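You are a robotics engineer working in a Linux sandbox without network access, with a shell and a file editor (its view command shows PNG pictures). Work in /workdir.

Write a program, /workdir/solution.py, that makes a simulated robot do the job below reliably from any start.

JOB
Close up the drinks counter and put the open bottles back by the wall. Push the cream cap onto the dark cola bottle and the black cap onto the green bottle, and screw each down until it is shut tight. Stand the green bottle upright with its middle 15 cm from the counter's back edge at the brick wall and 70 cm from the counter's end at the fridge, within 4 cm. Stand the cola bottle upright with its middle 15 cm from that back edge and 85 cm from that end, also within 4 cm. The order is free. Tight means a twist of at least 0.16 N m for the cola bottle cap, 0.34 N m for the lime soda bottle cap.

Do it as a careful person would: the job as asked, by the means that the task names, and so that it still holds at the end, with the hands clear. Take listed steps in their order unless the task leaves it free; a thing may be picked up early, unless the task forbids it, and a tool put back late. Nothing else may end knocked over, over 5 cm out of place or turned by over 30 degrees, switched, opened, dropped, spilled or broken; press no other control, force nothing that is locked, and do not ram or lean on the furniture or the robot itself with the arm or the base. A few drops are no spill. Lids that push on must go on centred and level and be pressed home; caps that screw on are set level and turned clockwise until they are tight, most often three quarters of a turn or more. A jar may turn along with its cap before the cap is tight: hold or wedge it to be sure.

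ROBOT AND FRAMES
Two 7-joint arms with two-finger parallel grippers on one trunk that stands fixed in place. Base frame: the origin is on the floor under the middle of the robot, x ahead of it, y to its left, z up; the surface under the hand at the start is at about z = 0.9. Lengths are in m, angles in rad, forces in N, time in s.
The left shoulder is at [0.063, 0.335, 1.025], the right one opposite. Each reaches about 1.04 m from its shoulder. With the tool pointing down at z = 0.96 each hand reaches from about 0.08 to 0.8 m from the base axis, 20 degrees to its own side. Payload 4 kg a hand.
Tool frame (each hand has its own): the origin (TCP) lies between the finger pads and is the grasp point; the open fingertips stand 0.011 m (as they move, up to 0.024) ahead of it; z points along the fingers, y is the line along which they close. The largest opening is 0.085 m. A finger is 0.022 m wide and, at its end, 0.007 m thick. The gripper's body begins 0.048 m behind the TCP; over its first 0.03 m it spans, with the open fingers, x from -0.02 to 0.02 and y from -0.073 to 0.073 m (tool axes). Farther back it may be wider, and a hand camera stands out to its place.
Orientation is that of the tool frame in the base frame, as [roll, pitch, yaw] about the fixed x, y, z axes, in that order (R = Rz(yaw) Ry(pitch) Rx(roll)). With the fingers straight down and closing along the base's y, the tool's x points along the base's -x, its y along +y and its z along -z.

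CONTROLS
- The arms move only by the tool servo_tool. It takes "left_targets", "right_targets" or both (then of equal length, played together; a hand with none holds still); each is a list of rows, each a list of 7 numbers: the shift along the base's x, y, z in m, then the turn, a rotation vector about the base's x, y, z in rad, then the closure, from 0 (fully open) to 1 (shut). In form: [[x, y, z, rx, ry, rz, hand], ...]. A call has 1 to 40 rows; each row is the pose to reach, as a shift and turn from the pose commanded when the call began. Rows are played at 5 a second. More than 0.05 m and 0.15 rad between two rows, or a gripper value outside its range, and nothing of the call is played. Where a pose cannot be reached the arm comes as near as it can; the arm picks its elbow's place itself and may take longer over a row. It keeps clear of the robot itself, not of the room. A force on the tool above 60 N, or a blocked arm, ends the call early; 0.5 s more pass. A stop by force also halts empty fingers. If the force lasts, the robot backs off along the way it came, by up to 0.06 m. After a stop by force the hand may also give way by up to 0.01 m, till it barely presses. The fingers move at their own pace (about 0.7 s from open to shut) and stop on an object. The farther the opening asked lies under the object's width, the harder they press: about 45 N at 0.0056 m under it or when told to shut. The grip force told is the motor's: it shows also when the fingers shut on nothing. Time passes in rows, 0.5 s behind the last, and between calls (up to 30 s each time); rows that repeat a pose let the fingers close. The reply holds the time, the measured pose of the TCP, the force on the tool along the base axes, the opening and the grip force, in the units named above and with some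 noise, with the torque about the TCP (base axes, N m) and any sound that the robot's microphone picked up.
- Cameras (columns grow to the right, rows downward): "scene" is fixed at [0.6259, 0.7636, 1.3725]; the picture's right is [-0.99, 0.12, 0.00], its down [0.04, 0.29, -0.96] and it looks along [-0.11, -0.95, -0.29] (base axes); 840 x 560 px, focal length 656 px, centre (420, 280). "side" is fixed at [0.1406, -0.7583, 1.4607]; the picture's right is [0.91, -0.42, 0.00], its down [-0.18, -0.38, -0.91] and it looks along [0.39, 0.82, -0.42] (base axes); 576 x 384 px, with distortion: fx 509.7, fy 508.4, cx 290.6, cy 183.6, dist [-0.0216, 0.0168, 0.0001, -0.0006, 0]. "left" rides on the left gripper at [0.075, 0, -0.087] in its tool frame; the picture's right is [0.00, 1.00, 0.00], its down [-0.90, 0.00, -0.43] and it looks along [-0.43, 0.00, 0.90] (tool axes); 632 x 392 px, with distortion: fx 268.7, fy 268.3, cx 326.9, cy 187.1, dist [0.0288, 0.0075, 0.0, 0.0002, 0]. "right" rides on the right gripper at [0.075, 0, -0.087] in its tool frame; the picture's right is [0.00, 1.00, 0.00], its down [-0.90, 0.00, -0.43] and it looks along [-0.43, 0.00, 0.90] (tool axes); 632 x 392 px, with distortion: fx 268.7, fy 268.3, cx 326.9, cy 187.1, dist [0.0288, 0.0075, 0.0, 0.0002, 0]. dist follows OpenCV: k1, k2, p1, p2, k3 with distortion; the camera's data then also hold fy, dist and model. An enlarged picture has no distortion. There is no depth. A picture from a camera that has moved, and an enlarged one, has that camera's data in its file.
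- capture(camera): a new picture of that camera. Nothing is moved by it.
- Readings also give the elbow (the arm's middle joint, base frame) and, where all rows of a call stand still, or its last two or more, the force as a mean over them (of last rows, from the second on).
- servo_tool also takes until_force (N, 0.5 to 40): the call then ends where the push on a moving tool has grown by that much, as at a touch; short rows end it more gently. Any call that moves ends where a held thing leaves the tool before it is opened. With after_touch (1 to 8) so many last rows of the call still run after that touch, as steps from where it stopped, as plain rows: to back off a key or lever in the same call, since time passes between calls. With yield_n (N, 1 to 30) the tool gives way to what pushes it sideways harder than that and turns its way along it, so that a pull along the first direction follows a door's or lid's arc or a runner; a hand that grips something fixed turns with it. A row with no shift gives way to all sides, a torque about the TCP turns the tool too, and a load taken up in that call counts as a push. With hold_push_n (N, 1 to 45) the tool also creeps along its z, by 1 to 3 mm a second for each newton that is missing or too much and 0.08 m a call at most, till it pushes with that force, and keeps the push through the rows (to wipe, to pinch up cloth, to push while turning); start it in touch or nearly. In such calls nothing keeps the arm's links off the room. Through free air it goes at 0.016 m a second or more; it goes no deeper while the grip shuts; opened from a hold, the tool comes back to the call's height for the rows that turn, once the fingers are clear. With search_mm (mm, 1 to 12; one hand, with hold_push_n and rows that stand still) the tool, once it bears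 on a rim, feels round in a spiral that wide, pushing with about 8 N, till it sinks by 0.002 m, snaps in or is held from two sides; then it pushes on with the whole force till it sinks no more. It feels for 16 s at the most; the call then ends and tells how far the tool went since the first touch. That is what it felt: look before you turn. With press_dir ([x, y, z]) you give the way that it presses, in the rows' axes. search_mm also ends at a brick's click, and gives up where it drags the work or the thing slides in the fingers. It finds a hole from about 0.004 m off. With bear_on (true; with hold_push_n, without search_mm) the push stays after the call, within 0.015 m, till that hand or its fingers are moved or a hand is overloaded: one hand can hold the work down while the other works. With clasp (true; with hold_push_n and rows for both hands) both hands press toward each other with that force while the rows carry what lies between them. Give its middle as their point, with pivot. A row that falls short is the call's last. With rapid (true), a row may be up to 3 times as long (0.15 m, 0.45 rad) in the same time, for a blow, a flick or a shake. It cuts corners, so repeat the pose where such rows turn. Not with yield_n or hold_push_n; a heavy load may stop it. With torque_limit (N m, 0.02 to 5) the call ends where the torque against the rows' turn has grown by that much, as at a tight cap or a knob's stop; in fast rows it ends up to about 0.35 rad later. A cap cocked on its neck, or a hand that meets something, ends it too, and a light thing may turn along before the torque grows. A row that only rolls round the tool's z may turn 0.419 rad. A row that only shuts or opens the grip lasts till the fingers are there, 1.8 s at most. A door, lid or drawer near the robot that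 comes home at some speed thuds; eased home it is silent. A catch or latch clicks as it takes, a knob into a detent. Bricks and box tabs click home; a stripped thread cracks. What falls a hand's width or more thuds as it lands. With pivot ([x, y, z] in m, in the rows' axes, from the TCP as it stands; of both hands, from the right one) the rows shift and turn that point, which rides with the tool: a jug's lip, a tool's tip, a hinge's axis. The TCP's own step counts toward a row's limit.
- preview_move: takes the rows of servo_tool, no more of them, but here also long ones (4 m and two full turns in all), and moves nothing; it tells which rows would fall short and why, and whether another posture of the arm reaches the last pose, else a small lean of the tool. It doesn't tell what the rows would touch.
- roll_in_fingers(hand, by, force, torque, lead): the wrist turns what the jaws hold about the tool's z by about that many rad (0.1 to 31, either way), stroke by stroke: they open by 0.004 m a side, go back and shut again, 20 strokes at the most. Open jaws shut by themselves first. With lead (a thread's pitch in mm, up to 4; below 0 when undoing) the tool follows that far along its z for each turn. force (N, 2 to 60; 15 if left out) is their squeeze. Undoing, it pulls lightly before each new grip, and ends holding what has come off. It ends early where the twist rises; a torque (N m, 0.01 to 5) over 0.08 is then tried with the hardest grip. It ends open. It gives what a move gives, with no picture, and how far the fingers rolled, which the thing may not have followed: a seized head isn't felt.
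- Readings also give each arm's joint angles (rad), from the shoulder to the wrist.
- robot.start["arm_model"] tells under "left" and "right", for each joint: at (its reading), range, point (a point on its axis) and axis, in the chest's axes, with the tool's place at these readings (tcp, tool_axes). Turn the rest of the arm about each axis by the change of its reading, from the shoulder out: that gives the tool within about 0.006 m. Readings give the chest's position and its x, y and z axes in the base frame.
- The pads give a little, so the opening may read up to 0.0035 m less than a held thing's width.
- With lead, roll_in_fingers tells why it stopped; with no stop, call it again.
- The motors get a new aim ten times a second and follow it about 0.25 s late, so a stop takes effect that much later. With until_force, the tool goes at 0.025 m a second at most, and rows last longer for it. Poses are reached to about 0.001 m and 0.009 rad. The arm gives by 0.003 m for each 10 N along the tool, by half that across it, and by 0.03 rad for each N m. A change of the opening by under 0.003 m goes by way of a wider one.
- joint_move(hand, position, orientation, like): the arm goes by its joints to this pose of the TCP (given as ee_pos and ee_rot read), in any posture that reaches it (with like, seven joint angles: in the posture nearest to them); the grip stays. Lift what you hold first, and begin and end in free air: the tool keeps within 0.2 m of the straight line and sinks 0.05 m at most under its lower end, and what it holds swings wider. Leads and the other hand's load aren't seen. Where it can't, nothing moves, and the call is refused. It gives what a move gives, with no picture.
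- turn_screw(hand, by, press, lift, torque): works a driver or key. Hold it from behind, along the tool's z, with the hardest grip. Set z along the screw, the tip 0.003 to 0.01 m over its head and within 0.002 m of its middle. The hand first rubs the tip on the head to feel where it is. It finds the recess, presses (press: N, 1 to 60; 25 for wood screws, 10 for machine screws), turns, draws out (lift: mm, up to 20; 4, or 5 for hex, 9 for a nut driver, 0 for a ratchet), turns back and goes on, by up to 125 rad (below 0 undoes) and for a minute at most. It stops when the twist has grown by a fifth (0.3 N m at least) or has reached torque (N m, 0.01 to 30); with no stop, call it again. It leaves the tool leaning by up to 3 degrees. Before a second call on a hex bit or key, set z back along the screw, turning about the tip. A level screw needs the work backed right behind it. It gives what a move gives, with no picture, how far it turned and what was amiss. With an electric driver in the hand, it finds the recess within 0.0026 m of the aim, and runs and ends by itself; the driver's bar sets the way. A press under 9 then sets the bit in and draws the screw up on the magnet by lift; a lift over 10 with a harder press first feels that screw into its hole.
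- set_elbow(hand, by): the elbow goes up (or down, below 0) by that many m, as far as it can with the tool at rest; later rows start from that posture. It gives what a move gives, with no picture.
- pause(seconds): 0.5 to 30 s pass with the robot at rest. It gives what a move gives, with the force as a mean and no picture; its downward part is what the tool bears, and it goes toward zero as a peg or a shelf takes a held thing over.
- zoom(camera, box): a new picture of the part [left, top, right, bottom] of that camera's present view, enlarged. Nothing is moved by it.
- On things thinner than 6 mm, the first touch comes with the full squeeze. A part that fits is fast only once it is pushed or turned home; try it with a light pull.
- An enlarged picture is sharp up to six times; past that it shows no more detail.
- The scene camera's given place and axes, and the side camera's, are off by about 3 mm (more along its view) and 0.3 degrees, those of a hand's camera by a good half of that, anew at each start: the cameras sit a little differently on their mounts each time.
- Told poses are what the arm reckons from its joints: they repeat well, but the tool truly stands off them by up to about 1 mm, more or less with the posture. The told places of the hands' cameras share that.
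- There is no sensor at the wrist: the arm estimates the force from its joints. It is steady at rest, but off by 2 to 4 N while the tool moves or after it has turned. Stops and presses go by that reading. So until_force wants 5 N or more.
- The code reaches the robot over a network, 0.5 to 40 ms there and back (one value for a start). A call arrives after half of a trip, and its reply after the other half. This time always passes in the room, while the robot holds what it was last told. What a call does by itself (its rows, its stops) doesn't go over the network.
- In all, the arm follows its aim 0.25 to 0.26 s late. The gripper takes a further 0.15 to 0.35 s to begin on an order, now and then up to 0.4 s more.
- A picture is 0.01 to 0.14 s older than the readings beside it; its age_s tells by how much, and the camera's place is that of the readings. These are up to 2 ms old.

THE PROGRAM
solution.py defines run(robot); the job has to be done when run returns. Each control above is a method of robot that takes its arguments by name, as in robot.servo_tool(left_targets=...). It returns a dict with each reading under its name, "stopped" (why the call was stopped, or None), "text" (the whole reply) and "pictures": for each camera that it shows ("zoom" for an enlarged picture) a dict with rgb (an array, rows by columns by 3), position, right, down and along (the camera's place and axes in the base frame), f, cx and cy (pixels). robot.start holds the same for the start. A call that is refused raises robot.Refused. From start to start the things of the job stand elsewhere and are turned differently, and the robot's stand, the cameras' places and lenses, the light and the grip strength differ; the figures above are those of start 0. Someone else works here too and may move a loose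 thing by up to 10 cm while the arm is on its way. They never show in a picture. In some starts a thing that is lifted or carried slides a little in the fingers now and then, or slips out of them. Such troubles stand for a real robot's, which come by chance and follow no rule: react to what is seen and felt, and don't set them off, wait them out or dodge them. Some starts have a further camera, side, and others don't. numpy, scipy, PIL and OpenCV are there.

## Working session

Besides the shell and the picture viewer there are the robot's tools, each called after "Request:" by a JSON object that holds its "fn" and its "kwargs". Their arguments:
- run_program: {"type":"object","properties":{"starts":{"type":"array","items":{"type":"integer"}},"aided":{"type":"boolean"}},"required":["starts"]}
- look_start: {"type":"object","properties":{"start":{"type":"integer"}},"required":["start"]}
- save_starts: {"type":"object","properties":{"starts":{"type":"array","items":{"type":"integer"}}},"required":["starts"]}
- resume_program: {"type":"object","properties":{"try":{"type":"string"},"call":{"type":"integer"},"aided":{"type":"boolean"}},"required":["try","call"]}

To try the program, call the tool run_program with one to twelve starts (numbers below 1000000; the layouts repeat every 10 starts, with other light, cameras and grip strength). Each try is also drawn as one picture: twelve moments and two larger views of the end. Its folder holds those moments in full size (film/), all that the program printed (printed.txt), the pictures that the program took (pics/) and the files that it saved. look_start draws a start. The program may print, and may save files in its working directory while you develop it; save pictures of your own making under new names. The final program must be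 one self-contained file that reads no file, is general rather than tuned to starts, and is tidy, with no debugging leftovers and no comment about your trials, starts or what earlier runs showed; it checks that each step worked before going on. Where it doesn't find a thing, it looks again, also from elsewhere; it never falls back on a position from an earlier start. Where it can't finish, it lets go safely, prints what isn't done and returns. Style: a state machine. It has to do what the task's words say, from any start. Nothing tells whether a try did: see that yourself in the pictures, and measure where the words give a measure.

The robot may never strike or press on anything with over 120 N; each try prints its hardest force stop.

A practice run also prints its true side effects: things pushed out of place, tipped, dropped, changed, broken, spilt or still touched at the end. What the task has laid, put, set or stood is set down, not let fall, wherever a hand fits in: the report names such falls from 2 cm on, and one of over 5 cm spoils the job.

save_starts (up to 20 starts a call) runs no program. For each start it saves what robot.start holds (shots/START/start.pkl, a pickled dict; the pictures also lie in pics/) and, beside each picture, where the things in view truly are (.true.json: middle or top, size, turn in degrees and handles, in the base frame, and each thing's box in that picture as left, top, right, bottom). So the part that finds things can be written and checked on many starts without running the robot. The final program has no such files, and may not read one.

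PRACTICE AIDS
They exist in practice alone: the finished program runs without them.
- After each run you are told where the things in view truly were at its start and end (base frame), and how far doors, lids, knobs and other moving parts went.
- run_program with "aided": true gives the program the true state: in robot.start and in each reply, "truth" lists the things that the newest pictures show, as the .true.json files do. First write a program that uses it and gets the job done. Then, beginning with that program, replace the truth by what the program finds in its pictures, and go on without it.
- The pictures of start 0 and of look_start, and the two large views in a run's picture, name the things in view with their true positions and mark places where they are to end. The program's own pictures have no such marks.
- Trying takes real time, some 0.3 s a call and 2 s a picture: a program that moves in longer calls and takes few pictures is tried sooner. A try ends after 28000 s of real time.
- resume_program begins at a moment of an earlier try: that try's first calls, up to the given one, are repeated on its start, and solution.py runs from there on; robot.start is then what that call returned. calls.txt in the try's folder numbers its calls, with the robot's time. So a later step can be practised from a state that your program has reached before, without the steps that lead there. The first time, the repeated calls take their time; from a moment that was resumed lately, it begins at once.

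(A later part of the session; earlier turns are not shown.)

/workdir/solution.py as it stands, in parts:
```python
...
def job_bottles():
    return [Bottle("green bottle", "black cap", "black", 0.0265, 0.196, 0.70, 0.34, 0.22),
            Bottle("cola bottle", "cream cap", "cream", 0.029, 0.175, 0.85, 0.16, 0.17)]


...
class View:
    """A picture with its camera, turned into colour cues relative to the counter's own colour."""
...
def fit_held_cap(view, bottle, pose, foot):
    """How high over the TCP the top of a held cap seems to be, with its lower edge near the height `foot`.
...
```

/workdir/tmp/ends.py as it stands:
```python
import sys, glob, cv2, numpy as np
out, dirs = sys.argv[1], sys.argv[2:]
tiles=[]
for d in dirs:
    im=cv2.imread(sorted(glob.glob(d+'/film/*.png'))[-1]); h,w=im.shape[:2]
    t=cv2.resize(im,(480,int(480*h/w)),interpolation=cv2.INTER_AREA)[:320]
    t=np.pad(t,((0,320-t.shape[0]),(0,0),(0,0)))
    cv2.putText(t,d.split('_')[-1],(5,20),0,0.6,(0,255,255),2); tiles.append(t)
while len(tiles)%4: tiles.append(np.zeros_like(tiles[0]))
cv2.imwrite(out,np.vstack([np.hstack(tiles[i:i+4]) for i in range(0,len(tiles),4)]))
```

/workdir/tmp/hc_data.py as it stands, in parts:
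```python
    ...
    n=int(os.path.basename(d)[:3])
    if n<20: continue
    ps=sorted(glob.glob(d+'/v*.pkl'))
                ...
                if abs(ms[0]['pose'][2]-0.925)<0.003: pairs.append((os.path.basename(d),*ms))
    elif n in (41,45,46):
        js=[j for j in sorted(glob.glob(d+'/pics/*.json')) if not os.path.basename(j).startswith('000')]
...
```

```bash
cd /workdir && sed -e 's/if n<20: continue/if n!=50: continue/; s/(41,45,46)/(50,)/; s/hc.pkl/hc50.pkl/' tmp/hc_data.py > tmp/hc_data50.py && python3 tmp/hc_data50.py && python3 - <<'E'
import pickle, sys, numpy as np
sys.path.insert(0,'/workdir'); import solution as S
for p in pickle.load(open('/workdir/tmp/hc50.pkl','rb')):
    b=S.job_bottles()[0 if p[2]['pose'][2]>1.128 else 1]
    a,c=(S.fit_held_cap(S.View(m,(),m['gap']),b,m['pose'],m['pose'][2]-.925) for m in p[1:])
    if abs(c-a)>0.0018: print(p[0],b.cap_name,round(1000*(c-a),1),'mm')
E
python3 tmp/ends.py tmp/ends050.png runs/050_*; cat runs/050_*/printed.txt; cmp solution.py runs/050_start5120/solution.py && echo "delivered file = tested file"; grep -nE '^(import|from) ' solution.py; grep -niE 'debug|trial|todo|truth|pickle|imwrite|start [0-9]' solution.py
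```

```text
20
050_start10675 cream cap 4.0 mm
050_start12897 black cap 4.0 mm
050_start7342 black cap 2.4 mm
take_bottle: joint_move was refused: it found no way there; nothing moved
delivered file = tested file
11:from dataclasses import dataclass, field, replace
13:import cv2
14:import numpy as np
15:from scipy import ndimage, sparse
16:from scipy.sparse.csgraph import dijkstra
17:from scipy.spatial.transform import Rotation
```

View /workdir/tmp/ends050.png

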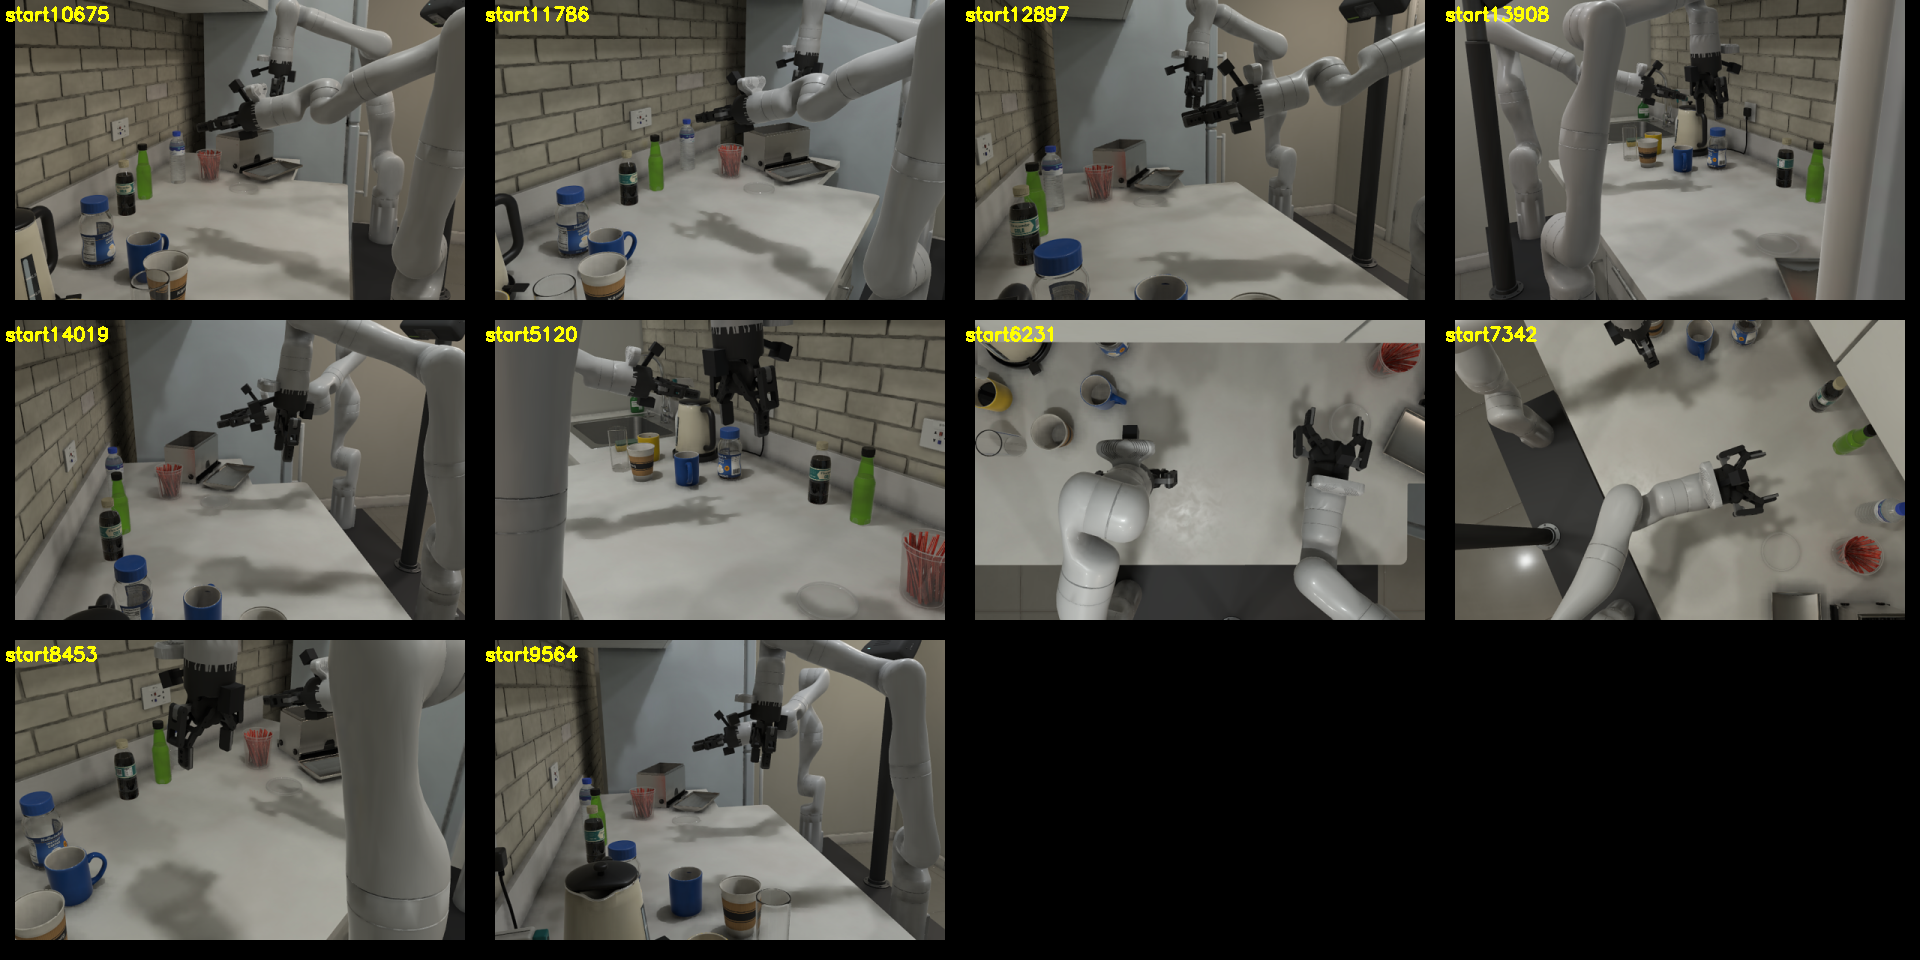

